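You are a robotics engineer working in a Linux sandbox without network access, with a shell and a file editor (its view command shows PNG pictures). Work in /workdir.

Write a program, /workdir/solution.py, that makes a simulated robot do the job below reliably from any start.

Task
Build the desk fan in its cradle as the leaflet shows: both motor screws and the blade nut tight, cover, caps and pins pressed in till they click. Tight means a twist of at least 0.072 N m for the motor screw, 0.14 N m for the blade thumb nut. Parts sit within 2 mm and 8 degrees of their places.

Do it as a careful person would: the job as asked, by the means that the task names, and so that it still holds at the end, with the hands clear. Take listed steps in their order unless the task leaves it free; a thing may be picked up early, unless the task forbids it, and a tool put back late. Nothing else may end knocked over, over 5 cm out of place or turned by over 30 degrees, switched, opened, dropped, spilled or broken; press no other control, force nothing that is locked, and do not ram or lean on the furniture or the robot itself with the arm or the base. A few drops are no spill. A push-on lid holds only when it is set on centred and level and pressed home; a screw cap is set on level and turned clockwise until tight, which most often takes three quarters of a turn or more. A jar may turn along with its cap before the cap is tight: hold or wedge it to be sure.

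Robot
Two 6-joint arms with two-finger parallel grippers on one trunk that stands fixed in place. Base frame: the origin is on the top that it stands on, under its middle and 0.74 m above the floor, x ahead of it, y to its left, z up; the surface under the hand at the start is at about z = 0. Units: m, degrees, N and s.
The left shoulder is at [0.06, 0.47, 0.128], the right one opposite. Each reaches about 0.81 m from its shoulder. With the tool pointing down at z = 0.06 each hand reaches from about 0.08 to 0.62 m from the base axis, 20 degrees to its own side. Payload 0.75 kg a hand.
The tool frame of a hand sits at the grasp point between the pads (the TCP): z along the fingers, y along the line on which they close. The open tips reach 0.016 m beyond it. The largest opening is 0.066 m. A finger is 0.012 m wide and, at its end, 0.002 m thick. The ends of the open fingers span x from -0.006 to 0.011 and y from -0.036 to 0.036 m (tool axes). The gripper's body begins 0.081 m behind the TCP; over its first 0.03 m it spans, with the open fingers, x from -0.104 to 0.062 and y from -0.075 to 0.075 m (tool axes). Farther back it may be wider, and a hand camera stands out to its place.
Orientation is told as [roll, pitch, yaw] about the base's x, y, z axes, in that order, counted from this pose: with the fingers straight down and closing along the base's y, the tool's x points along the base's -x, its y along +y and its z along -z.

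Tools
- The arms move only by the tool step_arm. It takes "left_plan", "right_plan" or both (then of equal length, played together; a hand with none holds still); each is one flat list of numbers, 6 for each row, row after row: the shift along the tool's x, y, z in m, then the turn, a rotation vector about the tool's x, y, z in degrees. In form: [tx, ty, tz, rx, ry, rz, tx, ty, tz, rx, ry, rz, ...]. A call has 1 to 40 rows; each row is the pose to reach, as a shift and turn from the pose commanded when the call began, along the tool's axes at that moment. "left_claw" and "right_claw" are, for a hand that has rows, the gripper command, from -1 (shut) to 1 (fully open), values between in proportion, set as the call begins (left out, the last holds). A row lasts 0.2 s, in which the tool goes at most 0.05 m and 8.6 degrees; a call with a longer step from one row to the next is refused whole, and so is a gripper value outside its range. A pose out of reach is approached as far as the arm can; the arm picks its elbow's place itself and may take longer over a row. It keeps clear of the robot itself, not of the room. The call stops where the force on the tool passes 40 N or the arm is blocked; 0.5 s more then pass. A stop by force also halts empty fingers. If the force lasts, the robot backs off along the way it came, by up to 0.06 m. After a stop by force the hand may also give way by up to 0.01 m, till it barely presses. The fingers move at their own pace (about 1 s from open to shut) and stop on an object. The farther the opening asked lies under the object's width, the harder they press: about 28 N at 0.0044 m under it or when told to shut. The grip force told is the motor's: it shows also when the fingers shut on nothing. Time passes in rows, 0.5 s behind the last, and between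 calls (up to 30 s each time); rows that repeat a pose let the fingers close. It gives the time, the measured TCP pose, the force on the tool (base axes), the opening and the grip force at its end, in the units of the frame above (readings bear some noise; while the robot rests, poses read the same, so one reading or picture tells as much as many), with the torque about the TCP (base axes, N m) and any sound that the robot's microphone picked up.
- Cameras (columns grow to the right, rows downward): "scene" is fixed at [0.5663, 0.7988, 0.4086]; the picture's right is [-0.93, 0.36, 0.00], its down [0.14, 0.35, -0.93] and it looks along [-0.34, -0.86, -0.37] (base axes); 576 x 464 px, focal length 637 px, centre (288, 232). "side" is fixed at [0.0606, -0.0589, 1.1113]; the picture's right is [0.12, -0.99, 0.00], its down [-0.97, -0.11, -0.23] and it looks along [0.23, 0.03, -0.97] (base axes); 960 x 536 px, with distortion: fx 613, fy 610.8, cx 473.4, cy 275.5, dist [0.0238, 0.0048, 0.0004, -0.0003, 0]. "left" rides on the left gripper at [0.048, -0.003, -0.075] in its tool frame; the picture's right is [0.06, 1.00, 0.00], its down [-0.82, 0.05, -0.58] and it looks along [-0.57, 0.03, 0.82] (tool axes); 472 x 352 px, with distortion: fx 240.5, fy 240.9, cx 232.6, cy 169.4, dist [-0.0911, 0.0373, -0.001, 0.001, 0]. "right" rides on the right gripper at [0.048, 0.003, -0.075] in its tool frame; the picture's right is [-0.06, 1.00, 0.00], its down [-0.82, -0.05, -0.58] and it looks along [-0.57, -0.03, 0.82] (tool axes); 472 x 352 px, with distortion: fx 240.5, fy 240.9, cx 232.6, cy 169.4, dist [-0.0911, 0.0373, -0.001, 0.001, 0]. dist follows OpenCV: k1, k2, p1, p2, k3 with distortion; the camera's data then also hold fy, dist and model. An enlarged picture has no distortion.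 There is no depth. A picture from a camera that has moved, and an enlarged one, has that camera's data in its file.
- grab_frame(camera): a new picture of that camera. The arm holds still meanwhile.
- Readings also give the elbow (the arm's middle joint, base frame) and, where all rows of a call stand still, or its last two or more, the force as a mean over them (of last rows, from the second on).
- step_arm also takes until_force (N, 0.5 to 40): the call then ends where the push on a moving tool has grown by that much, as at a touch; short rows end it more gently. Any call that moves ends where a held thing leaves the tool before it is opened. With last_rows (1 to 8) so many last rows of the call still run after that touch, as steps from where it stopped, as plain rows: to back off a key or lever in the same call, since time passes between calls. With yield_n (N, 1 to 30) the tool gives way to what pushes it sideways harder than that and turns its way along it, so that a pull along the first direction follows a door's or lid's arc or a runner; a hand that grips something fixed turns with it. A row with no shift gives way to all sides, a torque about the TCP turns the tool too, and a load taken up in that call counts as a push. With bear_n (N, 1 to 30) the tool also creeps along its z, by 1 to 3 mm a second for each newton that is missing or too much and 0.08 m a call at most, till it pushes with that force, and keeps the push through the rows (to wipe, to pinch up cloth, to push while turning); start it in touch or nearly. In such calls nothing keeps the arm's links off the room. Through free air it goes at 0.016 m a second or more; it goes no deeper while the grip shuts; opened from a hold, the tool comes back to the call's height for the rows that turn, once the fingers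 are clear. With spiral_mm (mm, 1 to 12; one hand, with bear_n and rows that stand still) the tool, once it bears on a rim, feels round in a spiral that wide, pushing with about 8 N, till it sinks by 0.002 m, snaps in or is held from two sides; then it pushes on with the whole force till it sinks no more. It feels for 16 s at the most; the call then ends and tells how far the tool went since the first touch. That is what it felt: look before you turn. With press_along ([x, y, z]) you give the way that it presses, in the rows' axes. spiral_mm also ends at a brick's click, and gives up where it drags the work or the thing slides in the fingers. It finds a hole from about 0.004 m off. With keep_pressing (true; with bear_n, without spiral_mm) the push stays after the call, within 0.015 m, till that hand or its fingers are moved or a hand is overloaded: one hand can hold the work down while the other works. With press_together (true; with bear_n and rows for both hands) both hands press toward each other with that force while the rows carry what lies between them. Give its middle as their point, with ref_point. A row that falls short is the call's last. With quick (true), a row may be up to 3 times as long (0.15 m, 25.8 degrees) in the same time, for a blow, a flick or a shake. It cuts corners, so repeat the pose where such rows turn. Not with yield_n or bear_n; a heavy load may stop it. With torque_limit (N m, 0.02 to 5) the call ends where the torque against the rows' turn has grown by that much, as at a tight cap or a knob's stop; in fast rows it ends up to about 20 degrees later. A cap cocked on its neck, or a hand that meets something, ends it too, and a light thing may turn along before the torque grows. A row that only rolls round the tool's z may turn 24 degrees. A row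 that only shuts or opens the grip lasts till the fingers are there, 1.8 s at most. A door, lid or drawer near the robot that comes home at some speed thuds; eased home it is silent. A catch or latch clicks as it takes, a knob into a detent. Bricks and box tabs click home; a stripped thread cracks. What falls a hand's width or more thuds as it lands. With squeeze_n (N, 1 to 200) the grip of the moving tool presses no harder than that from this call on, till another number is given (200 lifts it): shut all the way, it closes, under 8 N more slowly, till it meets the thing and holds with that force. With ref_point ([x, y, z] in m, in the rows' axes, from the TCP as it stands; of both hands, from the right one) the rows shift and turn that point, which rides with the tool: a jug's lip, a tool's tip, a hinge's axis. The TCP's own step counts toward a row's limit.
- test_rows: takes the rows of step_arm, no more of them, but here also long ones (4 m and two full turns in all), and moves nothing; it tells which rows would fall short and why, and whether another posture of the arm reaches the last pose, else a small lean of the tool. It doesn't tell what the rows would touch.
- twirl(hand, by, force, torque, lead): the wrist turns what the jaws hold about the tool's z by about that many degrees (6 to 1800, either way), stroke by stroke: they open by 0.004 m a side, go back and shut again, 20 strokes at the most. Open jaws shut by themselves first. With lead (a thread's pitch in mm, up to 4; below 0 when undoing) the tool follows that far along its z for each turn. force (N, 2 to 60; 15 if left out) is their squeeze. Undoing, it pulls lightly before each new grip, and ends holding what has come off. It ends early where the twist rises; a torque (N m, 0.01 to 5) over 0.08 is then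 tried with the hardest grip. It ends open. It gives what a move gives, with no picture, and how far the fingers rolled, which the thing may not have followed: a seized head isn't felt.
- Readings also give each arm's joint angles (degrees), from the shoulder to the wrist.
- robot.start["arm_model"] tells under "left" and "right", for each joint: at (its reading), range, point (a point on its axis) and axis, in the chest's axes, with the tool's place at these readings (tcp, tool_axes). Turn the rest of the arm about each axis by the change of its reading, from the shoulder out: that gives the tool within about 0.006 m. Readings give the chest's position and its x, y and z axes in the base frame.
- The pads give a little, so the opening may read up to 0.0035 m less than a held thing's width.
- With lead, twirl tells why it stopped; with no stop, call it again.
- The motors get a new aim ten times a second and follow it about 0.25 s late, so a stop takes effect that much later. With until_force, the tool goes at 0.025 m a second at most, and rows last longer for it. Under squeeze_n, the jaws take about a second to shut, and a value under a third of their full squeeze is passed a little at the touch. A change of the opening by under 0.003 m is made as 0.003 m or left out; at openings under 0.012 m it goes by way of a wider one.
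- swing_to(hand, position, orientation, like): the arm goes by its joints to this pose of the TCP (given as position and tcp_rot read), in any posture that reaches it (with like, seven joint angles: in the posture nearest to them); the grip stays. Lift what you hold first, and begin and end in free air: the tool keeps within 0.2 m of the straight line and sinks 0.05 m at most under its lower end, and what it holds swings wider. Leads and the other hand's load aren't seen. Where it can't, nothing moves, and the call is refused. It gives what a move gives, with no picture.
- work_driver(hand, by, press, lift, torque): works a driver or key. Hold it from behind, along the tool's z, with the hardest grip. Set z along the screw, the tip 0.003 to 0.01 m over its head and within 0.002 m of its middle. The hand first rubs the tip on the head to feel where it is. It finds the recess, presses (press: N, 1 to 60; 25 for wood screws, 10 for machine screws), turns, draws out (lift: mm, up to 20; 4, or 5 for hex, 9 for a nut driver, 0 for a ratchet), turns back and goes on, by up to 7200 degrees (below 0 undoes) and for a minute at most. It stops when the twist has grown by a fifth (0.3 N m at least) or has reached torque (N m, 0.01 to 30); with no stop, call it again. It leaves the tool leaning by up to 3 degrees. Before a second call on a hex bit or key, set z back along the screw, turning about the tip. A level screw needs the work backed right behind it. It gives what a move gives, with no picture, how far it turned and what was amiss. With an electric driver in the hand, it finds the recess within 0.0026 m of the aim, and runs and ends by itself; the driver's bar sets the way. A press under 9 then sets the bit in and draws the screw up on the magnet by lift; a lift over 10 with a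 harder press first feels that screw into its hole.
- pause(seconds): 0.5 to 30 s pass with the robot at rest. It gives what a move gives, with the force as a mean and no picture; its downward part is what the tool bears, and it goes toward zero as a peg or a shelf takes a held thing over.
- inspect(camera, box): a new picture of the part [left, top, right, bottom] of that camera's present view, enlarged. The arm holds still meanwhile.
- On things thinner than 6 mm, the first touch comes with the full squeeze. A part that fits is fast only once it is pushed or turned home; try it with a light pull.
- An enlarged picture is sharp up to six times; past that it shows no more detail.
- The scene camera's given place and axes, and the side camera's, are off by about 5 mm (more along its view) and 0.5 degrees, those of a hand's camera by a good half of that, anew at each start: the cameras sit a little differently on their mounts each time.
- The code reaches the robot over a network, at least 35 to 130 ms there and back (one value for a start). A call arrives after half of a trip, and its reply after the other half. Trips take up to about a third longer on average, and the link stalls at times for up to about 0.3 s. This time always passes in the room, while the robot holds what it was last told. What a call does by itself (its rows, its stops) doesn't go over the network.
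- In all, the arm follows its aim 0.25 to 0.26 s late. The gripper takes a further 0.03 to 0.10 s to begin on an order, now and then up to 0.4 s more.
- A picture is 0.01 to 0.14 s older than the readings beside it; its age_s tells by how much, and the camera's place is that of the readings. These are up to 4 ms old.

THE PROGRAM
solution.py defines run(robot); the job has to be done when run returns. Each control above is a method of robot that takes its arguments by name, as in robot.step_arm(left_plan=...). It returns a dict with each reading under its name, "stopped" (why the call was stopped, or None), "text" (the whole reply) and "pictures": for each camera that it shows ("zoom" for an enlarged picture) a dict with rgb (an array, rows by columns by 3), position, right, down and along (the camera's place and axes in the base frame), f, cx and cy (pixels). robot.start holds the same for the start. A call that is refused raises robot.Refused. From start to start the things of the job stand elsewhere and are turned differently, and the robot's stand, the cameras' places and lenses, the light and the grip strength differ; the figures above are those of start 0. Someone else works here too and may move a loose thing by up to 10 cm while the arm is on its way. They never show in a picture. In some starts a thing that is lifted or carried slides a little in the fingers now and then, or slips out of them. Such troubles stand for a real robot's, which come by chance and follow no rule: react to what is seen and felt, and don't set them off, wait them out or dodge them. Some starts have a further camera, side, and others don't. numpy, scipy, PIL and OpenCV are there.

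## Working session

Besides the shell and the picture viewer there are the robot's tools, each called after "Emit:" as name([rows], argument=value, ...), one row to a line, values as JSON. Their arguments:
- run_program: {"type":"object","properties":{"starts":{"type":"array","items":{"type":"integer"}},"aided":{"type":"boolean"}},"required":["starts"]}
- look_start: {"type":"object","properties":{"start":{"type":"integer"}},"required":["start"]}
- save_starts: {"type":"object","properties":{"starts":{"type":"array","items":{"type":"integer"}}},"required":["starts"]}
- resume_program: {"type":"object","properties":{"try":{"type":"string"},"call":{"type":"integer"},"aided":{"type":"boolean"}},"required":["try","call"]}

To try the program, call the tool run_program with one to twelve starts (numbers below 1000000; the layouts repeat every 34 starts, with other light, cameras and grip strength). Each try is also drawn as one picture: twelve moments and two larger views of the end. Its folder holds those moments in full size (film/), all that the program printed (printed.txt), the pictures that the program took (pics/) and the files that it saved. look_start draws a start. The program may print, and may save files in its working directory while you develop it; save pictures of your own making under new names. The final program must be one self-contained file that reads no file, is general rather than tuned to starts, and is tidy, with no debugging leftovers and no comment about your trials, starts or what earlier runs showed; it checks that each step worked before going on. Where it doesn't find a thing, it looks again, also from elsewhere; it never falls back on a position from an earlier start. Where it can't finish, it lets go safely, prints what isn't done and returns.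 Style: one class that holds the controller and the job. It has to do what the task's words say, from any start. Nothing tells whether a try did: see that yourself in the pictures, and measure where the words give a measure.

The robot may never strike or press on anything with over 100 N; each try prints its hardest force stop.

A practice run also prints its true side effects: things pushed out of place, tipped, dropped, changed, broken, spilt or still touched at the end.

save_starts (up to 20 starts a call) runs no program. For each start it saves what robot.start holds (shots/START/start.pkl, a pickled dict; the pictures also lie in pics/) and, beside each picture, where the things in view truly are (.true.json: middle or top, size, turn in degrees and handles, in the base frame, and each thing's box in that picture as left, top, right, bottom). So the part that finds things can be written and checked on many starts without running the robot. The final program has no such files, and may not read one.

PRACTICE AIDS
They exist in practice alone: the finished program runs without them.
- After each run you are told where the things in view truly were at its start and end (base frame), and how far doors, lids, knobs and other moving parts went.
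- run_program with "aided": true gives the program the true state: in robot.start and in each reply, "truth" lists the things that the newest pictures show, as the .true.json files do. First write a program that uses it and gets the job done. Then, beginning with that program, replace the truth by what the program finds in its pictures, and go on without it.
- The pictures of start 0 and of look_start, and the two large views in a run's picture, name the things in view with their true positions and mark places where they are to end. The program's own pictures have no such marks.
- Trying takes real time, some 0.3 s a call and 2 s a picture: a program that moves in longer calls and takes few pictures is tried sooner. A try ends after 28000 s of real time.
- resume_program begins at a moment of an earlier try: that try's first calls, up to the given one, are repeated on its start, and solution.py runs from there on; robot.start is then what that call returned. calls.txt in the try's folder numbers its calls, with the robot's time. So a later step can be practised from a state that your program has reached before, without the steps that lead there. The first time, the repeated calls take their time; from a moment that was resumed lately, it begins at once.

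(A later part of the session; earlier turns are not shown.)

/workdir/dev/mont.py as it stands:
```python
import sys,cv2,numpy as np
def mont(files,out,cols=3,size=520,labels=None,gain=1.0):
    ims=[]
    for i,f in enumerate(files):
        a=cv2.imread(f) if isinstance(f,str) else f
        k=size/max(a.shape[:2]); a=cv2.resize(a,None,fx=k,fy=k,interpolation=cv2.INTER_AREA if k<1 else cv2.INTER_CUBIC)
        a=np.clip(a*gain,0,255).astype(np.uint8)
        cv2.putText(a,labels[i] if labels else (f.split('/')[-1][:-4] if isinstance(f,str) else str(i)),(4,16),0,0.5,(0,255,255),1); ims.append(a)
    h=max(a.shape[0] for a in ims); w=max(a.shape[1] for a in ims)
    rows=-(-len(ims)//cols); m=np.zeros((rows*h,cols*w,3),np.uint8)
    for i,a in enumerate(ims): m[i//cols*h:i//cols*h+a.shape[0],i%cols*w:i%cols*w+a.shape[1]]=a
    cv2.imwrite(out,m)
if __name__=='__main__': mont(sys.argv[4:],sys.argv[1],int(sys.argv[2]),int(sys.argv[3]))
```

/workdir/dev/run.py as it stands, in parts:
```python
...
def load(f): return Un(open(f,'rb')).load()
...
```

```bash
cd /workdir; cat src/55_handle.py
```

```text
    # -------------------------------------------------------------- handling

    def pick(self, arm, thing, grasp):
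        """Takes the thing up, steered by the camera."""
        part = thing.part
        self.park(self.other(arm))
        self.set_claw(arm, grasp.opening)
        depth = max(self.blocks[thing.name][:, 6].max() * MM - apply(thing.pose @ grasp.pose, FINGER_ENDS)[2], 0)
        thing.failed.append(thing.pose @ grasp.pose)
        self.travel(arm, thing.pose @ grasp.pose @ shift(z=-depth - 0.035), rest=2)
        if not self.locate(arm, thing, 10):
            raise Trouble(f"the {part.name} isn't where it was")
        self.glide(arm, thing.pose @ grasp.pose @ shift(z=-0.018), rest=2)
        if not self.locate(arm, thing, 2) and not self.locate(arm, thing, 6):
            raise Trouble(f"the {part.name} isn't where it was")
        goal = thing.pose @ grasp.pose
        self.settle(arm, goal @ shift(z=-0.011), 0.6 if part is ROTOR else 0.9, height=2)
        lag = arm.lag.copy()
        self.glide(arm, goal, 0.004, rest=2, push=self.pushing(arm, goal[:3, 3], 2 * (part is ROTOR)))
        if part is not ROTOR:
            self.settle(arm, goal, 0.9, height=0.7, tries=3)
        arm.lag = lag
        self.set_claw(arm, 0)
        pose = inverse(self.tool(arm)) @ thing.pose
        pose[1, 3] -= apply(pose @ grasp.pose, FINGER_ENDS)[1]
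        arm.load = SimpleNamespace(thing=thing, part=part, pose=pose, taken=pose, width=grasp.width,
                                   home=self.tool(arm) @ pose, hold=inverse(pose))
        if grasp.rough and part.lies and 3 * MM < arm.width < 15 * MM:
            arm.load.width = arm.width
        if not self.holds(arm):
            arm.load = None
            self.set_claw(arm, grasp.opening)
            raise Trouble(f"the fingers missed the {part.name}")
        del self.blocks[thing.name]
        thing.since, thing.stuck = len(self.heard), False
        self.glide(arm, raised(self.tool(arm), 0.078 if part is DRIVER else 0.022), 0.005, rest=1)
        if not self.check_load(arm) and not grasp.rough:
            raise Trouble(f"the {part.name} isn't seen in the fingers")
        thing.failed.pop()

    def lower(self, arm, seat, entry):
        """Lowers the held thing onto the seat till it gets there or stops; returns how far (mm) it stays above."""
        load = arm.load
        push = self.pushing(arm, seat[:3, 3], 3)
        for stage in np.linspace(entry + 2, 0, int(entry / (20 if entry > 30 else 6)) + 2)[1:]:
            self.glide(arm, raised(seat, stage * MM) @ inverse(load.pose), 0.003, rest=2, push=push, learn=False)
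            height = ((self.tool(arm) @ load.pose)[2, 3] - seat[2, 3]) / MM
            if height > stage + 2.5:
                break
        return height

    def insert(self, arm, guide, place, entry, proud):
        """Takes the held thing to its place in the guide's frame.

        entry: how far (mm) above its place it first meets something. proud: how far above it may stay.
        """
        load = arm.load

        def goal(height):
            return raised(guide.pose @ place, height * MM) @ inverse(load.pose)

        self.travel(arm, goal(entry + 22), rest=2)
        for attempt in range(13):
            for height in (entry + 8, entry + 2)[attempt > 0:]:
                self.check_load(arm)
                if guide.part is not None and load.part not in (COVER, GUARD, PIN):
                    self.locate(arm, guide, 2)
                self.glide(arm, goal(height), 0.006, rest=2)
            nudge = shift(*apply(turn(z=137.5 * attempt), (0.65 * MM * np.sqrt(attempt), 0, 0)))
            self.settle(arm, nudge @ goal(entry + 2), 0.45, load.pose[:3, 3], 1.0)
            if self.lower(arm, nudge @ guide.pose @ place, entry) < proud:
                return
            self.relax(arm)
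            self.glide(arm, goal(entry + 7), 0.004, rest=2, learn=False)
        raise Trouble(f"the {load.part.name} doesn't go in")

    def let_go(self, arm, back=0.03):
        load = arm.load
        self.relax(arm)
        self.note_thing(load.thing, self.tool(arm) @ load.pose)
        arm.load = None
        self.set_claw(arm, load.width + (4 if load.part is BATTERY else 24 if load.part is DRIVER else 7) * MM)
        self.glide(arm, self.tool(arm) @ shift(z=-back), 0.006, rest=2)

    def put_down(self, arm, seat, hold):
        """Sets the held thing down where it came from, or on the bare bench.

        hold: the tool's pose in the thing's frame as it was taken. If the thing has turned in the
        fingers since, and has no way up or can't be levelled, the hand keeps to that.
        """
        load, thing = arm.load, arm.load.thing
        if thing.part in (DRIVER, SCREW) and tilt(seat) < 30:
            self.insert(arm, BENCH_TOP, seat, 68 if thing.part is DRIVER else 10, 6)
        else:
            self.travel(arm, raised(seat @ hold, 0.03), rest=2)
            self.check_load(arm)
            if tilt(seat) > 30 or posture(arm.base, seat @ inverse(load.pose)) is None:
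                lowest = [(apply(pose, load.part.balls[:, :3])[:, 2] - load.part.balls[:, 3]).min()
                          for pose in (seat, seat @ hold @ load.pose)]
                seat = raised(seat @ hold @ load.pose, lowest[0] - lowest[1])
            self.glide(arm, raised(seat, 6 * MM) @ inverse(load.pose), 0.006, rest=2)
            self.lower(arm, seat, 3)
        self.let_go(arm, 0.09 if thing.part is DRIVER else 0.03)
        self.note_thing(thing, seat)

    def set_aside(self, thing, seats=(), touching=(), neighbours=True):
        """Moves a thing to the open bench, or else takes a step to make room for the fingers round it."""
        def cost(other, **options):
            return min((pick[0] for pick in self.picks(other, True, **options)), default=np.inf)

        own = cost(thing)
        loose = [other for other in self.things if other is not thing and other.name in self.blocks
                 and not other.fitted and other.part not in (DRIVER, SCREW) and own > AWKWARD and neighbours]
        for other in sorted(loose, key=lambda other: self.gaps(self.middle(thing), blocks=self.blocks[other.name]))[:3]:
            if cost(thing, ignore=[other.name]) < own - 8 and cost(other) < own:
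                return self.persist(other, self.set_aside, other, neighbours=False)
        way = self.plan_aside(thing, self.picks(thing, True), seats, touching) if own < np.inf else None
        slide = self.plan_shove(thing) if way is None or own > AWKWARD else None
        if slide and (way is None or slide.cost < own + 8):
            return self.shove(thing, slide)
        if way is None:
            raise Trouble(f"the fingers can't get at the {thing.part.name}")
        self.pick(way.arm, thing, way.grasp)
        self.put_down(way.arm, way.seat, way.grasp.pose)
        if thing.part.lies:
            self.find(thing)

    def stand_up(self, thing):
        """Puts a screw that has fallen back in the rack, or a tipped motor back on its base."""
        if thing.part is SCREW:
            standing = [screw.pose[:3, 3] for screw in self.all_of(SCREW) if screw.pose is not None]
            spots = [spot for spot in POSTS[:4] if norm(standing - spot).min() > 0.01]
        else:
            spots = self.free_spots(thing)[:6]
        way = self.fetch(thing, [shift(*spot) @ turn(z=yaw) for spot in spots for yaw in range(0, 360, 30)], ["rack"])
        self.insert(way.arm, BENCH_TOP, way.seat, *(9, 5) if thing.part is SCREW else (3, 3))
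        self.let_go(way.arm)
        thing.part = MOTOR if thing.part is TIPPED_MOTOR else thing.part
        self.note_thing(thing, way.seat)
        if not self.look_at(thing, True):
            raise Trouble(f"the {thing.part.name} doesn't stand")

    def shove(self, thing, way):
        """Slides a thing away from what is in the fingers' way."""
        arm = way.arm
        thing.failed.append(way.start)
        self.park(self.other(arm))
        self.set_claw(arm, way.opening)
        self.travel(arm, way.start @ shift(z=-0.04), rest=2)
        self.settle(arm, way.start @ shift(z=-0.018), 0.9, height=2)
        self.glide(arm, way.start, 0.004, rest=2, learn=False)
        self.set_claw(arm, 0)
        self.glide(arm, way.end, 0.003, rest=2, learn=False)
        self.set_claw(arm, way.opening)
        self.glide(arm, blend(way.end, way.start, 0 if way.opening else 0.15) @ shift(z=-0.04), 0.006, rest=1, learn=False)
        self.note_thing(thing, way.pose)
        self.find(thing)

    def fetch(self, thing, seats, touching):
        """Takes the thing up in a way that suits one of the seats, by way of the open bench if need be.

        A thing that will hide the housing is fetched only after a look at that from where the hand will be.
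        """
        for relays in range(5):
            way = self.plan(thing, self.picks(thing), seats, touching)
            if way is not None and (way.cost < 24 or relays or thing.part in (SCREW, DRIVER)):
                if thing.part in (COVER, GUARD):
                    self.park(self.other(way.arm))
                    self.set_claw(way.arm, way.grasp.opening)
                    self.travel(way.arm, raised(way.seat @ way.grasp.pose, 0.04), rest=2)
                    self.locate(way.arm, self.the(HOUSING), 4)
                self.pick(way.arm, thing, way.grasp)
                way.grasp.pose = inverse(way.arm.load.pose)
                way = self.plan(thing, [(0, way.arm, way.grasp)], seats, touching)
                if way is None:
                    raise Trouble(f"the {thing.part.name} has turned in the fingers")
                return way
            self.set_aside(thing, seats, touching)
        raise Trouble(f"no way to take the {thing.part.name} to its place")

    def thumb(self, thing, top):
        """Presses on the top (mm) of a thing with shut fingers till it snaps in, and a little harder; tells whether it did."""
        spot, near = apply(thing.pose, (0, 0, top * MM)), [other.name for other in self.things if other.fitted] + [thing.name]
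        ways = [(each, lying(*spot[:2], yaw, spot[2]) @ DOWN @ shift(*-FINGER_ENDS)) for each in self.arms for yaw in range(0, 360, 30)]
        arm, goal = min(ways, key=lambda way: self.ease(way[0], [way[1], raised(way[1], 0.03)], 0, near)
                        + 4 * (norm(self.tool(way[0])[:3, 3] - spot) > 0.15))
        self.park(self.other(arm))
        self.set_claw(arm, 0)
        self.travel(arm, raised(goal, 0.025), rest=2)
        self.settle(arm, raised(goal, 0.005), 0.8)
        beyond = 0
        for _ in self.press(arm, goal, FINGER_ENDS, range(3, 29, 2)):
            beyond += self.sounded("snap", thing.since)
            if beyond > 2:
                break
        self.relax(arm)
        self.glide(arm, raised(self.tool(arm), 0.03), 0.006, rest=2)
        return self.sounded("snap", thing.since)

    def sounded(self, sound, since):
        return any(sound in heard for heard in self.heard[since:])

    # -------------------------------------------------------------- recovery

    def recover(self):
        """Frees both hands and lifts them clear, after a step went wrong."""
        for arm in self.arms:
            if arm.load is not None and not self.holds(arm):
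                thing, last = arm.load.thing, self.tool(arm) @ arm.load.pose
                self.note_thing(thing, raised(last, arm.load.home[2, 3] - last[2, 3]))
                arm.load, thing.fallen = None, True
            if self.room(arm, self.angles(arm)) < 0.02:
                self.relax(arm)
                if arm.load is None:
                    self.set_claw(arm, arm.width + 5 * MM)
                    self.send(arm, [arm.aim @ shift(z=-0.006 * i) for i in range(1, 7)])
                self.send(arm, [raised(arm.aim, 0.006 * i) for i in range(1, 7)])
        for arm in self.arms:
            if arm.load is not None:
                self.park(self.other(arm))
                self.put_down(arm, arm.load.home, arm.load.hold)

    def persist(self, thing, step, *arguments, **options):
        """Does a step with a thing; if that goes wrong, looks for the thing afresh and tries again."""
        for attempt in range(6):
            try:
                if attempt:
                    self.recover()
                if thing is not None and (attempt or thing.pose is None):
                    self.find(thing)
                return step(*arguments, **options)
            except Trouble as trouble:
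                print(f"{self.reply['clock']:.0f} s: {trouble}")
                if attempt == 5:
                    raise
```

```bash
cd /workdir; cat src/60_job.py
```

```text
    # ------------------------------------------------------------------- job

    def prepare(self):
        """Calibrates both arms and finds the leaflet."""
        self.park(self.right)
        self.match_readings()
        pictures = []
        for arm in self.arms:
            self.park(self.other(arm))
            self.calibrate(arm)
            self.go_and_see(arm, (0.19, 0, 0.03), 0.36, 0.15, (24, 10 * arm.side), 5)
            pictures.append(self.picture(arm))
        self.note_leaflet(pictures)

    def survey(self):
        """Finds the parts."""
        del self.things[1:]
        pictures = self.sweep(SPOTS)
        for part in (HOUSING, GUARD, COVER, ROTOR, MOTOR, BATTERY, BOARD, HUB, NUT, WHEEL):
            self.add_thing(part, self.detect(part, pictures))
        for spot in POSTS[:2]:
            self.add_thing(SCREW, shift(*spot))
        for _ in range(4):
            self.add_thing(PIN, None)
        self.find_pins(pictures)

    def in_the_way(self, pin):
        """Whether a pin lies in the cradle, on another part, or where the fan would keep the fingers from it."""
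        points = apply(pin.pose, np.linspace((0, 0, 0), (0, 0, 0.03), 6)) * (1, 1, 0)
        parts = [thing.name for thing in self.things if thing.part not in (PIN, DRIVER) and thing.pose is not None]
        if self.gaps(points, blocks=FAN).min() < 8 * MM:
            return True
        if self.gaps(points, blocks=np.vstack([self.blocks[name] for name in parts])).min() < 0 and self.picks(pin, True):
            return True
        self.blocks["fan"] = FAN
        picks = self.picks(pin, True, ignore=parts)
        del self.blocks["fan"]
        return sum(pick[0] < AWKWARD for pick in picks) < 5

    def clear_up(self):
        """Moves the pins that are in the way to the open bench."""
        def clear(pin):
            for _ in range(4):
                if not self.in_the_way(pin):
                    return
                self.set_aside(pin, holes)
            raise Trouble("a push pin is still in the way")

        holes = [shift(0.058 * a, 0.029 + 0.058 * b, 0.05) @ turn(z=yaw) for a, b in CORNERS[2:] for yaw in range(0, 360, 30)]
        if any(pin.pose is None for pin in self.all_of(PIN)):
            flat = [thing.pose[:2, 3] for thing in (self.the(ROTOR), self.the(HUB)) if thing.pose is not None]
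            self.find_pins(self.sweep([(0.02, 0.06), (0.02, -0.06), *flat]))
        for pin in self.all_of(PIN):
            if pin.pose is not None:
                self.persist(pin, clear, pin)

    def mount(self, thing, guide, spots, entry, proud):
        """Takes a thing to one of the spots (mm) on the guide and checks that it sits there."""
        if thing.part in (SCREW, TIPPED_MOTOR) and tilt(thing.pose) > 30:
            self.stand_up(thing)
        fold = thing.part.fold
        yaws = np.arange(0, 360, 360 / (fold if fold in range(1, 6) else 18))
        seats = [guide.pose @ shift(*np.array(spot) * MM) @ turn(z=yaw) for spot in spots for yaw in yaws]
        fan = [other.name for other in self.things if other.fitted and other.part is not PIN]
        before = guide.pose
        way = self.fetch(thing, seats, fan + ["plate", "brackets"])
        place = inverse(before) @ way.seat
        self.insert(way.arm, guide, place, entry, proud)
        return way.arm, place

    @staticmethod
    def place_of(thing, guide, spots, proud):
        """The place on the guide at which the thing sits, or at most that far (mm) above; None if there is none."""
        part, there, loose = thing.part, inverse(guide.pose) @ thing.pose, thing.part in (SCREW, PIN)
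        pitch = 360 / part.fold if part.fold in (1, 2, 4) else 1
        for spot in spots:
            place = shift(*np.array(spot) * MM) @ turn(z=round(heading(there) / pitch) * pitch)
            x, y, z = (apply(inverse(place) @ there, part.model.middle) - part.model.middle) / MM
            if np.hypot(x, y) < 3 + loose and z < proud + 1 + 2 * loose and tilt(there) < (22 if loose else 4) \
                    and abs(heading(inverse(place) @ there)) < 5:
                return place
        return None

    def look_again(self, arm, thing, guide):
        """Looks at a thing that was let go, and at its guide."""
        if not self.locate(arm, thing, 4, True):
            arm = self.look_at(thing, True)
            if arm is None:
                raise Trouble(f"the {thing.part.name} isn't seen at its place")
        if guide.part is not None:
            self.locate(arm, guide, 2)

    def fit_in(self, thing, guide, spots, entry, proud, top=None, deeper=0.0):
        """Puts a thing in its place. With a top (mm), it is then pressed there till it snaps in, that much deeper."""
        place = None if thing.stuck else self.place_of(thing, guide, spots, proud)
        if place is None:
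            arm, place = self.mount(thing, guide, spots, entry, proud)
            self.let_go(arm)
            if top is None:
                self.look_again(arm, thing, guide)
                if self.place_of(thing, guide, spots, proud) is None:
                    raise Trouble(f"the {thing.part.name} doesn't sit at its place")
        seat = guide.pose @ place
        if top is not None:
            self.note_thing(thing, seat)
            thing.stuck = not self.sounded("snap", thing.since) and not self.thumb(thing, top)
            if thing.stuck:
                raise Trouble(f"the {thing.part.name} doesn't snap in")
        if thing.part in (HOUSING, MOTOR):
            seat = lying(*thing.pose[:2, 3], heading(thing.pose), seat[2, 3])
        thing.fitted = True
        self.note_thing(thing, thing.pose if thing.part is SCREW else raised(seat, -deeper * MM))

    def put(self, thing, *arguments, **options):
        self.persist(thing, self.fit_in, thing, *arguments, **options)

    def hold_down(self, arm):
        """Presses shut fingers on the floor of the battery bay, so that the driver's magnet can't lift the fan."""
        spot = apply(self.the(HOUSING).pose, (0.008, -0.05, 0.042))
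        outward = lying(*spot[:2], np.degrees(np.arctan2(*(spot - arm.base[:3, 3])[1::-1])), spot[2])
        goal = outward @ turn(y=-28) @ turn(z=-150) @ DOWN @ shift(*-FINGER_ENDS)
        self.set_claw(arm, 0)
        self.travel(arm, goal @ shift(z=-0.03), rest=1)
        self.glide(arm, goal, 0.005, rest=2)
        list(self.press(arm, goal, FINGER_ENDS, (3, 5)))

    def drive_screw(self, arm, screw):
        """Sets the driver's bit in the screw and presses, which runs it, till its clutch clicks."""
        load, motor = arm.load, self.the(MOTOR)
        hole = min((apply(motor.pose, (x, 0, 0.0305)) for x in (0.026, -0.026)), key=lambda hole: norm(hole - self.middle(screw)))
        yaw = np.degrees(np.arctan2(*(hole - arm.base[:3, 3])[1::-1]))

        def goal(height):
            head = apply(screw.pose, (0, 0, 0.017)) if tilt(screw.pose) > 6 and height > 0 else hole
            return lying(*head[:2], yaw, hole[2] + height * MM) @ inverse(load.pose)

        self.travel(arm, goal(25), rest=3)
        for attempt in range(5):
            self.check_load(arm)
            if attempt:
                self.locate(arm, screw, 4, True)
            nudge = shift(*apply(turn(z=137.5 * attempt), (MM * np.sqrt(attempt), 0, 0)))
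            self.glide(arm, nudge @ goal(4), 0.005, rest=2)
            self.settle(arm, nudge @ goal(3), 0.4, load.pose[:3, 3], 1)
            self.glide(arm, raised(nudge @ goal(3), -6 * MM), 0.003, rest=2, push=self.pushing(arm, hole, 2), learn=False)
            since, heights = len(self.heard), []
            for height in self.press(arm, nudge @ goal(-3), load.pose[:3, 3], np.linspace(9, 17, 12), 4):
                heights.append(height)
                if self.sounded("click", since) or height < -9.5 or len(heights) > 5 and heights[-5] - height < 0.7:
                    break
            self.check_load(arm)
            self.relax(arm)
            start = self.tool(arm)
            self.glide(arm, raised(start, 0.014), 0.002, rest=1, learn=False)
            self.glide(arm, raised(start, 0.034), 0.006, rest=2)
            if self.sounded("click", since) and height < -3:
                self.note_thing(screw, shift(*hole - (0, 0, 0.022)))
                screw.tight = True
                return
        raise Trouble("a motor screw doesn't come tight")

    def drive_screws(self):
        driver, (arm, helper) = self.the(DRIVER), self.arms
        self.pick(arm, driver, self.grasps(driver, False)[0])
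        arm.load.home = lying(*apply(arm.load.home, (0, 0, 0.066))[:2], 0, driver.pose[2, 3])
        self.glide(arm, shift(-0.02) @ self.tool(arm), 0.005, rest=1)
        self.hold_down(helper)
        for screw in self.all_of(SCREW):
            if not screw.tight:
                self.drive_screw(arm, screw)
        self.relax(helper)
        self.glide(helper, self.tool(helper) @ shift(z=-0.035), learn=False)
        self.park(helper)
        self.put_down(arm, arm.load.home, arm.load.hold)

    def find_shaft(self):
        """Where the motor's shaft stands in the housing (mm)."""
        housing, motor = self.the(HOUSING), self.the(MOTOR)
        arm = self.look_at(motor)
        if arm is None or not self.locate(arm, housing, 2):
            raise Trouble("the motor isn't seen in the housing")
        return apply(inverse(housing.pose), apply(motor.pose, (0, 0, 0.025)))[:2] / MM

    def screw_nut(self):
        """Sets the nut on the shaft and turns it down, stroke by stroke, till it is tight."""
        nut, housing, shaft = self.the(NUT), self.the(HOUSING), self.shaft
        fan = [thing.name for thing in self.things if thing.fitted]
        seats = [housing.pose @ shift(*shaft * MM, 0.0451) @ turn(z=yaw) for yaw in range(0, 360, 30)]
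        way = self.fetch(nut, seats, fan)
        arm, wound = way.arm, np.degrees(posture(way.arm.base, way.seat @ way.grasp.pose)[5]) + 145
        self.insert(arm, housing, inverse(housing.pose) @ way.seat @ turn(z=wound), 4, 2.5)
        axis, ends = self.tool(arm) @ arm.load.pose, FINGER_ENDS * (0, 0, 1)
        self.note_thing(nut, axis)
        arm.load = None
        for stroke in range(12):
            list(self.press(arm, self.tool(arm), ends, (2,), 1))
            try:
                self.roll(arm, 145 - np.degrees(self.angles(arm)[5]), sink=MM, torque_limit=0.1)
            except Trouble as stop:
                if "torque" in str(stop) and stroke > 3 and self.tighten(arm):
                    break
            self.set_claw(arm, 0.036)
            self.roll(arm, -145 - np.degrees(self.angles(arm)[5]))
            goal = lying(*axis[:2, 3], heading(self.tool(arm) @ DOWN), housing.pose[2, 3] + 0.0441) @ DOWN @ shift(*-ends)
            self.settle(arm, goal, 0.7, ends, 1.5, 5)
            self.set_claw(arm, 0)
            if not 0.02 < arm.width < 0.028:
                raise Trouble("the blade nut isn't on the shaft")
        else:
            raise Trouble("the blade nut doesn't come tight")
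        self.relax(arm)
        self.set_claw(arm, 0.038)
        self.glide(arm, raised(self.tool(arm), 0.03), 0.006, rest=2)
        self.note_thing(nut, housing.pose @ shift(*shaft * MM, 0.0401) @ turn(z=heading(self.tool(arm))))
        nut.fitted = True

    def tighten(self, arm):
        """Turns the nut on slowly; tells whether the wrist's spring then bears well over the twist that is asked."""
        for _ in range(20):
            if np.degrees(self.angles(arm)[5]) > 158:
                break
            if self.roll(arm, 2, 2, 1) > 1.6:
                return True
        return False

    def set_screws(self):
        for screw, x in zip(self.all_of(SCREW), (26, -26)):
            self.put(screw, self.the(MOTOR), [(x, 0, 13)], 8.4, 2.5)

    def set_rotor(self):
        self.shaft = self.persist(None, self.find_shaft)
        self.put(self.the(ROTOR), self.the(HOUSING), [(*self.shaft, 30.1)], 19, 3)

    def set_pins(self):
        guard, holes = self.the(GUARD), [(58.2 * a, 58.2 * b, 4) for a, b in CORNERS]
        for pin in self.all_of(PIN):
            self.put(pin, guard, holes, 15, 6, top=32, deeper=8)
            holes.remove(min(holes, key=lambda hole: norm(apply(guard.pose, np.array(hole) * MM) - pin.pose[:3, 3])))

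    def steps(self):
        """The steps of the job by name, in their order."""
        the, put = self.the, self.put
        return {
            "finding the cradle": lambda: self.persist(None, self.prepare),
            "finding the parts": lambda: self.persist(None, self.survey),
            "clearing the cradle": lambda: self.persist(None, self.clear_up),
            "housing": lambda: put(the(HOUSING), BENCH_TOP, [(0, 0, 8)], 16.2, 3),
            "motor": lambda: put(the(MOTOR), the(HOUSING), [(0, 29, 3)], 12.1, 3),
            "setting the motor screws": self.set_screws,
            "tightening the motor screws": lambda: self.persist(None, self.drive_screws),
            "rotor": self.set_rotor,
            "blade nut": lambda: self.persist(the(NUT), self.screw_nut),
            "battery": lambda: put(the(BATTERY), the(HOUSING), [(-29, -72, 38.5)], 7, 1.4),
            "speed board": lambda: put(the(BOARD), the(HOUSING), [(38, -72, 42)], 5, 2.5),
            "battery cover": lambda: put(the(COVER), the(HOUSING), [(0, -70.5, 41)], 13, 2.4, top=19),
            "speed wheel cap": lambda: put(the(WHEEL), the(HOUSING), [(38, -72, 61.5)], 10, 5.5, top=13),
            "front guard": lambda: put(the(GUARD), the(HOUSING), [(0, 29, 41)], 6, 3),
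            "push pins": self.set_pins,
            "hub cap": lambda: put(the(HUB), the(GUARD), [(0, 0, 25)], 3, 3.5, top=11),
        }

    def build(self):
        """Does the job; where it can't finish, lets go and tells what isn't done."""
        steps = self.steps()
        try:
            for name in list(steps):
                steps[name]()
                del steps[name]
            print("The fan is built.")
        except Trouble as trouble:
            print(f"Not done ({trouble}): {', '.join(steps)}.")
            with contextlib.suppress(Trouble):
                self.recover()
        for arm in self.arms:
            with contextlib.suppress(Trouble):
                self.park(arm)


def run(robot):
    FanBuilder(robot).build()
```

```bash
cd /workdir; cat dev/py; cat dev/off.py 2>/dev/null | head -80; cat solution.py; ls dev
```

```text
#!/bin/bash
# runs python from stdin inside dev with ol imported
cd /workdir/dev; (echo "from ol import *"; cat) > /workdir/dev/_t.py; python3 /workdir/dev/_t.py "$@"
"""offline helpers"""
import sys,pickle,numpy as np,cv2,glob
sys.path.insert(0,'/workdir/dev')
from mont import mont
import lib
def build():
    return ''.join(open(f).read() for f in sorted(glob.glob('/workdir/src/*.py')))
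exec(compile(build(),'fan','exec'),globals())
np.set_printoptions(precision=3,suppress=True,linewidth=160)
B=FanBuilder.__new__(FanBuilder)
def pic(c,width=None,smooth=0.7):
    """a saved camera dict as a picture whose 'tool' frame is the base frame as read"""
    return SimpleNamespace(image=cv2.GaussianBlur(c['rgb'].astype(np.float32),(0,0),smooth),f=c['f'],centre=np.array([c['cx'],c['cy']])-0.5,from_tool=inverse(lib.camT(c)),width=width)
def overlay(p,items,scale=1,gain=1.0,crop=None,screens=()):
    im=cv2.resize(np.clip(p.image*gain,0,255).astype(np.uint8)[:,:,::-1],None,fx=scale,fy=scale,interpolation=cv2.INTER_CUBIC).copy(); al=[]
    for m,X in items:
        P,D,W=B.edges(m,X,p,screens)
        if not len(P): continue
        u,n,s=B.outline(p,X,P,D); o,c=B.match(p,u,n,W,np.maximum(0.7e-3*s,1.5)); al.append(u)
        for a,oo,cc,ss in zip(u,o,c,s):
            ok=cc>2.5 and abs(oo)<3*np.hypot(.25,.08e-3*ss)
            cv2.circle(im,tuple(np.round(((a+.5)*scale-.5)*16).astype(int)),14,(255,0,255) if ok else (0,0,255) if cc>2.5 else (0,255,255),-1,cv2.LINE_AA,4)
    if crop is not None and al:
        u=np.vstack(al)*scale; lo=np.maximum(u.min(0)-crop,0).astype(int); hi=(u.max(0)+crop).astype(int); im=im[lo[1]:hi[1],lo[0]:hi[0]]
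    return im.copy()
def refine(fn,par,free,views,reach=(1.5,1.0,0.7,0.5,0.5),slack=(30,30,30,8,8,8),sig=2.0):
    """views: list of [pictures, pose]; fits the parameters named in free together with the poses"""
    par=dict(par); p0=np.array([par[k] for k in free],float)
    for rc in reach:
        m=fn(**par); ms=[fn(**dict(par,**{k:par[k]+1e-3})) for k in free]
        H=np.eye(len(free))/sig**2; g=(p0-[par[k] for k in free])/sig**2
        for v in views:
            r=B.fit(m,v[0],v[1],slack,rc); v[1]=r.pose; v[2:]=[r]
            A=[];b=[];w=[]
            for p in v[0]:
                P,D,W=B.edges(m,v[1],p)
                if not len(P): continue
                u,n,s=B.outline(p,v[1],P,D); o,c=B.match(p,u,n,W,np.maximum(rc*1e-3*s,1.5))
                cols=[]
                from scipy.spatial import cKDTree
                for m2 in ms:
                    P2,_,_=B.edges(m2,v[1],p); d,i=cKDTree(P2).query(P)
                    u2=B.project(p,apply(v[1],P2[i]))[0]; cols.append(np.where(d<2e-5,((u2-u)*n).sum(1)/s*1e6,0))
                for k in range(6):
                    e=np.zeros(6); e[k]=1e-6; u2=B.project(p,apply(v[1]@motion(e),P))[0]; cols.append(((u2-u)*n).sum(1)/s*1e6)
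                A.append(np.array(cols).T); b.append(o/s*1e3); nz=np.hypot(.25/s*1e3,.08)
                w.append(np.clip((c-1)/4,0,1)*np.clip(1-(o/s*1e3/np.maximum(rc,4*nz))**2,0,1)**2/(3*nz)**2)
            if not A: continue
            A=np.vstack(A);b=np.concatenate(b);w=np.concatenate(w); N=A.T@(A*w[:,None]); r=A.T@(w*b); k=len(free)
            N[k:,k:]+=np.diag(1/(np.array(slack)*np.r_[1,1,1,[17.45]*3])**2)
            S=N[:k,k:]@np.linalg.inv(N[k:,k:]); H+=N[:k,:k]-S@N[k:,:k]; g=g+r[:k]-S@r[k:]
        d=np.linalg.solve(H,g)
        for k,x in zip(free,d): par[k]+=float(x)
    sd=np.sqrt(np.diag(np.linalg.inv(H)))
    print(', '.join(f'{k}={par[k]:.2f}({s:.2f})' for k,s in zip(free,sd)),'| share',[round(float(v[2].share),2) for v in views])
    return par
import inspect as _i
def defaults(fn): return {k:v.default for k,v in _i.signature(fn).parameters.items()}
def handpic(c,mount,width):
    p=pic(c,width); p.from_tool=inverse(mount); p.tool=lib.camT(c)@inverse(mount); return p
import sys; sys.path.insert(0,'/workdir/dev'); from run import *; import run as R
@guarded
def run(robot):
    b=begin(robot); b.prepare(); things_from_truth(b); rng=np.random.default_rng(R.START)
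    order=[(MOTOR,(0,29,55)),(SCREW,(0,29,60)),(BATTERY,(-29,-72,78)),(NUT,(0,29,80)),(BOARD,(38,-72,80)),(WHEEL,(38,-72,90)),(SCREW,(0,29,60)),(HUB,(0,29,90)),(COVER,(0,-70,85)),(GUARD,(0,29,85))]
    if R.START==35: order.insert(0,(HOUSING,(0,0,46)))
    else: b.put(b.the(HOUSING), BENCH_TOP, [(0, 0, 8)], 16.2, 3)
    for k,(part,seat) in enumerate(order):
        t=[x for x in b.all_of(part) if x.pose is not None][0]
        try:
            ps=b.picks(t,True)
            if not ps: continue
            _,arm,g=ps[0]; start=t.pose[:3,3].copy(); b.remember(arm); b.pick(arm,t,g); seat=np.array(seat)*MM
            for _ in range(200):
                p=seat+unit((start-seat)*(1,1,0))*rng.uniform(.005,.11)+np.r_[rng.normal(0,.008,2),rng.uniform(0,.012)]
                X=lying(*p[:2],rng.uniform(0,360),p[2])@inverse(arm.load.pose); q=posture(arm.base,X)
                if q is not None and b.room(arm,q).min()>.008: break
            else: b.recover(); continue
            b.travel(arm,X,rest=1); b.set_claw(arm,min(arm.width+.012,.066)); b.note(b.robot.pause(seconds=1.5)); last=b.tool(arm)@arm.load.pose; arm.load=None
            b.note_thing(t,None); b.glide(arm,raised(b.tool(arm),.04)); after=[]; seen=[]
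            for a,before in b.scenes:
                b.travel(a,before.read+a.zeros,rest=2); b.set_claw(a,OPEN); b.settle(a,before.tool,.6); after.append(b.panorama(a)); seen+=T(TK[part.name][0])
            pack=lambda p:SimpleNamespace(**{**vars(p),'image':np.clip(p.image+.5,0,255).astype(np.uint8),'fits':{}})
            dump(dict(part=part,before=[pack(p) for _,p in b.scenes],after=[pack(p) for p in after],truth=seen,last=last,state={k:v for k,v in b.__dict__.items() if k not in('robot','scenes','reply')}),f'/workdir/data/drops/{R.START}_{k}.pkl')
            log('DROP',part.name,last[:3,3]/MM,seen[-2:])
        except Trouble as e:
            log('TROUBLE',e); b.recover()
__pycache__
_proof.py
_t.py
ed.py
lg
lib.py
lq
lt
mark.py
meas.py
mont.py
off.py
ol.py
plan_view.py
plot.py
py
run.py
see.py
truths.py
```

```bash
cd /workdir; cat dev/ol.py; dev/py <<'E'
for f in sorted(glob.glob('/workdir/data/drops/*.pkl')):
    d=load(f); print(f[-9:],d['part'].name,np.round(d['last'][:3,3]/MM),d['truth'][-2:] if d['part'].name=='motor screw' else d['truth'][-1:],[p.image.shape for p in d['after']])
E
```

```text
"""offline helpers for the world-frame code"""
import sys; sys.path.insert(0,'/workdir/dev')
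import run
from run import *
from mont import mont
from scipy.spatial import cKDTree
import inspect as _i
B=FanBuilder.__new__(FanBuilder)
def ck(name):
    b=FanBuilder.__new__(FanBuilder); b.__dict__.update(pickle.load(open(f'/workdir/ck/{name}.pkl','rb'))[1]); return b
def defaults(fn): return {k:v.default for k,v in _i.signature(fn).parameters.items()}
def overlay(p,items,scale=1,gain=1.0,crop=None,screens=(),rad=14):
    im=cv2.resize(np.clip(p.image*gain,0,255).astype(np.uint8)[:,:,::-1],None,fx=scale,fy=scale,interpolation=cv2.INTER_CUBIC).copy(); al=[]
    for m,X in items:
        P,D,W=B.edges(m,X,p,screens)
        if not len(P): continue
        u,n,s=B.outline(p,X,P,D); o,c=B.match(p,u,n,W,np.maximum(0.7e-3*s,1.5)); al.append(u)
        for a,oo,cc,ss in zip(u,o,c,s):
            ok=cc>2.5 and abs(oo)<3*np.hypot(.25,.08e-3*ss)
            cv2.circle(im,tuple(np.round(((a+.5)*scale-.5)*16).astype(int)),rad,(255,0,255) if ok else (0,0,255) if cc>2.5 else (0,255,255),-1,cv2.LINE_AA,4)
    if crop is not None and al:
        u=np.vstack(al)*scale; lo=np.maximum(u.min(0)-crop,0).astype(int); hi=(u.max(0)+crop).astype(int); im=im[lo[1]:hi[1],lo[0]:hi[0]]
    return im.copy()
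def rgb(p,gain=1): return np.clip(p.image*gain,0,255).astype(np.uint8)[:,:,::-1].copy()
def refine(fn,par,free,views,reach=(1.5,1.0,0.7,0.5,0.5),slack=(30,30,30,8,8,8),sig=2.0):
    """views: list of [pictures, pose]; fits the parameters named in free together with the poses"""
    par=dict(par); p0=np.array([par[k] for k in free],float)
    for rc in reach:
        m=fn(**par); ms=[fn(**dict(par,**{k:par[k]+1e-3})) for k in free]
        H=np.eye(len(free))/sig**2; g=(p0-[par[k] for k in free])/sig**2
        for v in views:
            r=B.fit(m,v[0],v[1],slack,rc); v[1]=r.pose; v[2:]=[r]
            A=[];b=[];w=[]
            for p in v[0]:
                P,D,W=B.edges(m,v[1],p)
                if not len(P): continue
                u,n,s=B.outline(p,v[1],P,D); o,c=B.match(p,u,n,W,np.maximum(rc*1e-3*s,1.5))
                cols=[]
                for m2 in ms:
                    P2,_,_=B.edges(m2,v[1],p); d,i=cKDTree(P2).query(P)
                    u2=B.project(p,apply(v[1],P2[i]))[0]; cols.append(np.where(d<2e-5,((u2-u)*n).sum(1)/s*1e6,0))
                for k in range(6):
                    e=np.zeros(6); e[k]=1e-6; u2=B.project(p,apply(v[1]@motion(e),P))[0]; cols.append(((u2-u)*n).sum(1)/s*1e6)
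                A.append(np.array(cols).T); b.append(o/s*1e3); nz=np.hypot(.25/s*1e3,.08)
                w.append(np.clip((c-1)/4,0,1)*np.clip(1-(o/s*1e3/np.maximum(rc,4*nz))**2,0,1)**2/(3*nz)**2)
            if not A: continue
            A=np.vstack(A);b=np.concatenate(b);w=np.concatenate(w); N=A.T@(A*w[:,None]); r=A.T@(w*b); k=len(free)
            N[k:,k:]+=np.diag(1/(np.array(slack)*np.r_[1,1,1,[17.45]*3])**2)
            S=N[:k,k:]@np.linalg.inv(N[k:,k:]); H+=N[:k,:k]-S@N[k:,:k]; g=g+r[:k]-S@r[k:]
        d=np.linalg.solve(H,g)
        for k,x in zip(free,d): par[k]+=float(x)
    sd=np.sqrt(np.diag(np.linalg.inv(H)))
    print(', '.join(f'{k}={par[k]:.2f}({s:.2f})' for k,s in zip(free,sd)),'| share',[round(float(v[2].share),2) for v in views])
    return par
def unpack(p): p.image=p.image.astype(np.float32); return p
def closeups(name,starts=(0,5)):
    return [(t,unpack(p)) for S in starts for t,p in pickle.load(open(f'/workdir/data/close{S}.pkl','rb')) if name in t['name']]
def survey(S): return [unpack(p) for p in pickle.load(open(f'/workdir/data/sv{S}.pkl','rb'))]
def rect(p,X,z,xr,yr,s=0.15,grid=10,gain=1.0):
    xs=np.arange(xr[0],xr[1],s); ys=np.arange(yr[1],yr[0],-s)
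    G=np.stack(np.meshgrid(xs,ys),-1); P=np.concatenate([G,np.full(G.shape[:2]+(1,),z)],-1)/1000
    u=B.project(p,apply(X,P))[0].astype(np.float32)
    im=np.clip(cv2.remap(p.image,u,None,cv2.INTER_CUBIC)[:,:,::-1]*gain,0,255).astype(np.uint8).copy(); o=im.copy()
    if grid:
        for x in np.arange(np.ceil(xr[0]/grid)*grid,xr[1],grid):
            i=int(round((x-xr[0])/s)); cv2.line(o,(i,0),(i,len(ys)),(0,0,255),1); [cv2.putText(m,'%g'%x,(i+2,len(ys)-4),0,0.4,(0,255,255)) for m in(im,o)]
        for y in np.arange(np.ceil(yr[0]/grid)*grid,yr[1],grid):
            i=int(round((yr[1]-y)/s)); cv2.line(o,(0,i),(len(xs),i),(0,0,255),1); [cv2.putText(m,'%g'%y,(2,i-2),0,0.4,(0,255,255)) for m in(im,o)]
    return cv2.addWeighted(im,0.75,o,0.25,0)
def ray(p,u):
    C=inverse(p.view); return C[:3,3],unit(C[:3,:3]@np.r_[(np.array(u)-p.centre)/p.f,1])
def tri(*obs):
    A=np.zeros((3,3)); b=np.zeros(3)
    for p,u in obs:
        o,d=ray(p,u); M=np.eye(3)-np.outer(d,d); A+=M; b+=M@o
    return np.linalg.solve(A,b)
def bp(p,u,z):
    o,d=ray(p,u); return o+d*(z-o[2])/d[2]
def ck(name):
    b=FanBuilder.__new__(FanBuilder); b.__dict__.update(load(f'/workdir/ck/{name}.pkl')[1]); b.blocks['spares']=np.array(BENCH['spares'],float); return b
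def rundir(r=None): return f'/workdir/runs/{r}' if r and os.path.isdir(f'/workdir/runs/{r}') else sorted(glob.glob(f'/workdir/runs/{r or ""}*'))[-1]
def pic(n,r=None):
    p=load(f'{rundir(r)}/p/{int(n):04d}.pkl'); p.image=cv2.imdecode(p.image,1).astype(np.float32); return p
def shown(p,gain=1.2,raw=False):
    im=rgb(p,gain)
    if not raw:
        for n,(r,sc,g) in p.fits.items():
            o=overlay(p,[(MODELS[n],r.pose)],gain=gain,screens=sc,rad=28); m=(o!=rgb(p,gain)).any(2); im[m]=o[m]
    return im
def world(S):
    """an offline builder on a saved start, with the things from the truth"""
    from truths import truth
    st=pickle.load(open(f'/workdir/shots/{S}/start.pkl','rb')); b=FanBuilder(SimpleNamespace(start=st)); off=truth(S)[1]
    for a in b.arms:
        a.errors[:2]=-off[:2]-(-.293,.02); a.base,a.zeros,a.mount=b.geometry(a,a.errors); a.read=PARKED*(a.side,1,1,1,1,1)
    b.note_stands(); run.START=S; things_from_truth(b); return b
KEYS=dict(housing=HOUSING,eared=MOTOR,rotor=ROTOR,nut=NUT,pack=BATTERY,board=BOARD,cover=COVER,wheel=WHEEL,guard=GUARD,pin=PIN,hub=HUB)
def true_at(S,P):
    from truths import truth
    k=next(k for k,p in KEYS.items() if p is P); return [t for t in truth(S)[0] if k in t['name']]
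DATA=(0,5,7,10,12,18,21,1,6,9)
def mosaic(P,z,xr=(-330,420),yr=(-600,600),cell=2.0):
    xs=np.arange(xr[1],xr[0],-cell); ys=np.arange(yr[1],yr[0],-cell)
    G=np.stack(np.meshgrid(xs,ys,indexing='ij'),-1); Q=np.concatenate([G,np.full(G.shape[:2]+(1,),z)],-1)*MM
    out=np.zeros(G.shape[:2]+(3,),np.uint8); best=np.zeros(G.shape[:2])
    for p in P:
        u,d=B.project(p,Q); h,w=p.image.shape[:2]; C=inverse(p.view)[:3,3]
        ok=(u[...,0]>1)&(u[...,1]>1)&(u[...,0]<w-2)&(u[...,1]<h-2)&(d>.02)
        ok[ok]=~B.behind_fingers(p,Q[ok]); v=ok*unit(C-Q)[...,2]
        im=cv2.remap(cv2.GaussianBlur(p.image,(0,0),max(.3,cell*MM*p.f/C[2]*.35)),u.astype(np.float32),None,cv2.INTER_LINEAR); m=v>best; out[m]=np.clip(im[m][:,::-1],0,255); best[m]=v[m]
    return out,lambda x,y:(int(round((yr[1]-y)/cell)),int(round((xr[1]-x)/cell)))
def draw_blocks(im,px,blocks,col=(0,0,255)):
    for x,y,yaw,a,b_,r,top in blocks:
        Q=apply(lying(x,y,yaw),np.c_[oblong(-a,a,-b_,b_,r),np.zeros(76)]); cv2.polylines(im,[np.array([px(*q[:2]) for q in Q],np.int32)],True,col,1)
def surveyed(S):
    b=world(S); b.things=b.things[:1]; b.blocks={k:v for k,v in b.blocks.items() if not k[-1].isdigit() or 'driver' in k}; P=survey(S)
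    Q=[p for p in P if inverse(p.view)[0,3]>0.02 and abs(inverse(p.view)[1,3])<.33]; b.note_leaflet(Q); return b,P
def staged(S):
    """offline builder with the leaflet and the pins as they were seen"""
    b=world(S); P=survey(S); b.note_leaflet([p for p in P if inverse(p.view)[0,3]>0.02 and abs(inverse(p.view)[1,3])<.33])
    f=f'/workdir/data/pinposes{S}.pkl'
    if not os.path.exists(f):
        if os.path.exists(f'/workdir/data/pins{S}.pkl'): X=[(t['w'],B.pin_seen([unpack(p) for p in ps[:2]],t['w'],9)) for t,ps in pickle.load(open(f'/workdir/data/pins{S}.pkl','rb'))]
        else: X=[(t['w'],B.pin_fits(b.views_of(t['w'],P)[0],t['w'],4,[(t['w'][2]/MM,t['tilt'])])[0].pose) for t in true_at(S,PIN)]
        pickle.dump([x if x is None else shift(*w-apply(x,(0,0,.016)))@x for w,x in X],open(f,'wb'))
    for t,X in zip([t for t in b.things if t.part is PIN],pickle.load(open(f,'rb'))):
        if X is not None: b.note_thing(t,X)
    return b
def why(b,t,grasps=None,n=2):
    rows=[]
    for a in b.arms:
        for k,g in enumerate(grasps or b.grasps(t)):
            T=t.pose@g; Q=[posture(a.base,X) for X in (T,T@shift(z=-.05),raised(T,.025))]
            if any(q is None for q in Q): continue
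            w=t.part.width+t.part.spare; body,fing=(x.min()/MM for x in b.clearance(a,Q,w,None,[t.name],True))
            rows.append((min(body-8,fing+.5),body,fing,a,Q,w,k,180-tilt(T)))
    out=[]
    for m,body,fing,a,Q,w,k,tl in sorted(rows,key=lambda r:-r[0])[:n]:
        c,r=b.balls(a,Q,w,None); nb=len(BODY); names=[x for x in b.blocks if x!=t.name]
        G=np.array([(b.gaps(c,blocks=b.blocks[x])-r).min(0) for x in names])
        out.append(f'{a.name[0]}{k} lean {tl:.0f} body {body:.0f} {names[G[:,1:nb].min(1).argmin()]} fing {fing:.1f} {names[G[:,nb:].min(1).argmin()]}')
    return f'{len(rows)} reach; '+' | '.join(out)
def panoramas(r,lo,hi):
    """the panoramas among the recorded pictures"""
    N=sorted(int(f[:-4]) for f in os.listdir(rundir(r)+'/p')); N=[n for n in N if lo<=n<=hi]; out=[]; i=0
    while i+3<len(N):
        if N[i+3]-N[i]==3:
            tiles=[pic(n,r) for n in N[i:i+4]]; b=FanBuilder.__new__(FanBuilder); b.snap=lambda *a:tiles.pop(0)
            out.append(b.panorama(SimpleNamespace(size=np.ones(2)))); out[-1].fits={}; i+=4
        else: i+=1
    return out
def survey_of(r):
    """builder after the survey (without pins) and the survey's pictures"""
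    import re
    S=int(r.split('start')[1]); L=open(rundir(r)+'/log.txt').read()
    lo=int(re.search(r'\[(\d+) .*===== finding the parts',L)[1]); hi=int(re.search(r'\[(\d+) .*detect housing',L)[1])
    b=ck(f'{S}_survey'); b.seen=[t.pose for t in b.all_of(PIN)]
    for t in b.all_of(PIN): b.note_thing(t,None)
    return b,panoramas(r,lo+1,hi)
SVY=(0,1,2,3,4,6,7,10,12,18,21,23)
def svy(S,pictures=True):
    d,P,ch,org,pins=load(f'/workdir/data/svy{S}.pkl'); b=FanBuilder.__new__(FanBuilder); b.__dict__.update(d)
    return b,[unpack(p) for p in P] if pictures else None,ch.astype(np.float32),org,pins
def why(b,t,rough=True,n=4,grasps=None):
    rows=[]
    for a in b.arms:
        for k,g in enumerate(grasps or b.grasps(t,rough)):
            T=t.pose@g.pose; Q=[posture(a.base,X) for X in (T,T@shift(z=-.05),raised(T,.025))]
            if any(q is None for q in Q): continue
            body,fing=(x.min()/MM for x in b.clearance(a,Q,g.opening,None,[t.name],True))
            rows.append((min(body-8,fing+1.5),body,fing,a,Q,g.opening,k,180-tilt(T)))
    out=[]
    for m,body,fing,a,Q,w,k,tl in sorted(rows,key=lambda r:-r[0])[:n]:
        c,r=b.balls(a,Q,w,None); nb=len(BODY); names=[x for x in b.blocks if x!=t.name]
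        G=np.array([(b.gaps(c,blocks=b.blocks[x])-r).min(0) for x in names])
        out.append(f'{a.name[0]}{k} lean {tl:.0f} body {body:.0f} {names[G[:,1:nb].min(1).argmin()]} {G[:,1:nb].min()/MM:.0f} fing {fing:.1f} {names[G[:,nb:].min(1).argmin()]}')
    return f'{len(rows)} reach; '+' | '.join(out)
/35_0.pkl housing [-11.  46.  54.] [('desk fan housing', [-12.0, 43.0, 42.0], 33.0, 6)] [(648, 863, 3), (648, 863, 3)]
/35_1.pkl motor [-10.  32.  63.] [('eared motor', [38.0, 67.0, 22.0], -64.0, 90)] [(648, 863, 3), (648, 863, 3)]
/36_0.pkl motor [13. 47. 60.] [('eared motor', [0.0, 74.0, 34.0], -147.0, 62)] [(648, 863, 3), (648, 863, 3)]
/36_1.pkl motor screw [51. 60. 60.] [('motor screw', [51.0, 59.0, 20.0], 51.0, 0), ('motor screw', [133.0, 60.0, 30.0], 0.0, 0)] [(648, 863, 3), (648, 863, 3)]
/36_2.pkl battery [-4. 27. 84.] [('battery pack', [-1.0, -7.0, 20.0], 178.0, 0)] [(648, 863, 3), (648, 863, 3)]
/36_3.pkl blade nut [13. 53. 83.] [('blade thumb nut', [41.0, 45.0, 23.0], 53.0, 90)] [(648, 863, 3), (648, 863, 3)]
/36_4.pkl speed board [  75. -116.   88.] [('speed board', [49.0, -162.0, 10.0], 86.0, 128)] [(648, 863, 3), (648, 863, 3)]
/36_5.pkl speed wheel cap [   6. -160.   98.] [('speed wheel cap', [6.0, -160.0, 7.0], 140.0, 0)] [(648, 863, 3), (648, 863, 3)]
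/51_0.pkl motor [ 10. 132.  57.] [('eared motor', [9.0, 133.0, 23.0], -77.0, 0)] [(648, 863, 3), (648, 863, 3)]
/51_1.pkl motor screw [91. 79. 67.] [('motor screw', [88.0, 89.0, 3.0], -163.0, 79), ('motor screw', [133.0, 60.0, 30.0], 0.0, 0)] [(648, 863, 3), (648, 863, 3)]
/51_2.pkl battery [-94.   9.  92.] [('battery pack', [-149.0, -2.0, 9.0], 3.0, 180)] [(648, 863, 3), (648, 863, 3)]
/51_3.pkl blade nut [63. 83. 81.] [('blade thumb nut', [64.0, 84.0, 61.0], 34.0, 0)] [(648, 863, 3), (648, 863, 3)]
/51_4.pkl speed board [  68. -108.   87.] [('speed board', [88.0, -172.0, 9.0], -41.0, 120)] [(648, 863, 3), (648, 863, 3)]
/51_5.pkl speed wheel cap [   9. -130.   93.] [('speed wheel cap', [9.0, -130.0, 7.0], -56.0, 0)] [(648, 863, 3), (648, 863, 3)]
/51_6.pkl motor screw [ 9. 38. 64.] [('motor screw', [88.0, 89.0, 3.0], -163.0, 79), ('motor screw', [2.0, 30.0, 14.0], 169.0, 79)] [(648, 863, 3), (648, 863, 3)]
/51_7.pkl hub cap [-20. -63.  93.] [('hub cap', [-23.0, -60.0, 52.0], -31.0, 3)] [(648, 863, 3), (648, 863, 3)]
/51_8.pkl battery cover [ -8. -92.  80.] [('battery cover', [-7.0, -112.0, 54.0], 106.0, 22)] [(648, 863, 3), (648, 863, 3)]
/51_9.pkl front guard [-11.  38.  88.] [('front guard', [-12.0, 38.0, 70.0], -12.0, 5)] [(648, 863, 3), (648, 863, 3)]
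/54_0.pkl motor [ 9. 64. 62.] [('eared motor', [10.0, 63.0, 34.0], 18.0, 0)] [(648, 863, 3), (648, 863, 3)]
/54_1.pkl motor screw [40. 55. 73.] [('motor screw', [41.0, 53.0, 20.0], -25.0, 0), ('motor screw', [133.0, 60.0, 30.0], 0.0, 0)] [(648, 863, 3), (648, 863, 3)]
/54_3.pkl blade nut [13. 31. 77.] [('blade thumb nut', [0.0, 29.0, 23.0], 136.0, 90)] [(648, 863, 3), (648, 863, 3)]
/54_4.pkl speed board [ 17. -78.  91.] [('speed board', [12.0, -78.0, 69.0], 80.0, 6)] [(648, 863, 3), (648, 863, 3)]
/54_5.pkl speed wheel cap [  19. -117.   99.] [('speed wheel cap', [-29.0, -126.0, 14.0], 155.0, 111)] [(648, 863, 3), (648, 863, 3)]
/54_7.pkl hub cap [  4. -58.  97.] [('hub cap', [4.0, -54.0, 60.0], 173.0, 5)] [(648, 863, 3), (648, 863, 3)]
/54_8.pkl battery cover [  14. -111.   86.] [('battery cover', [23.0, -122.0, 25.0], 1.0, 50)] [(648, 863, 3), (648, 863, 3)]
/54_9.pkl front guard [  7. -25.  92.] [('front guard', [7.0, -22.0, 71.0], -87.0, 10)] [(648, 863, 3), (648, 863, 3)]
```

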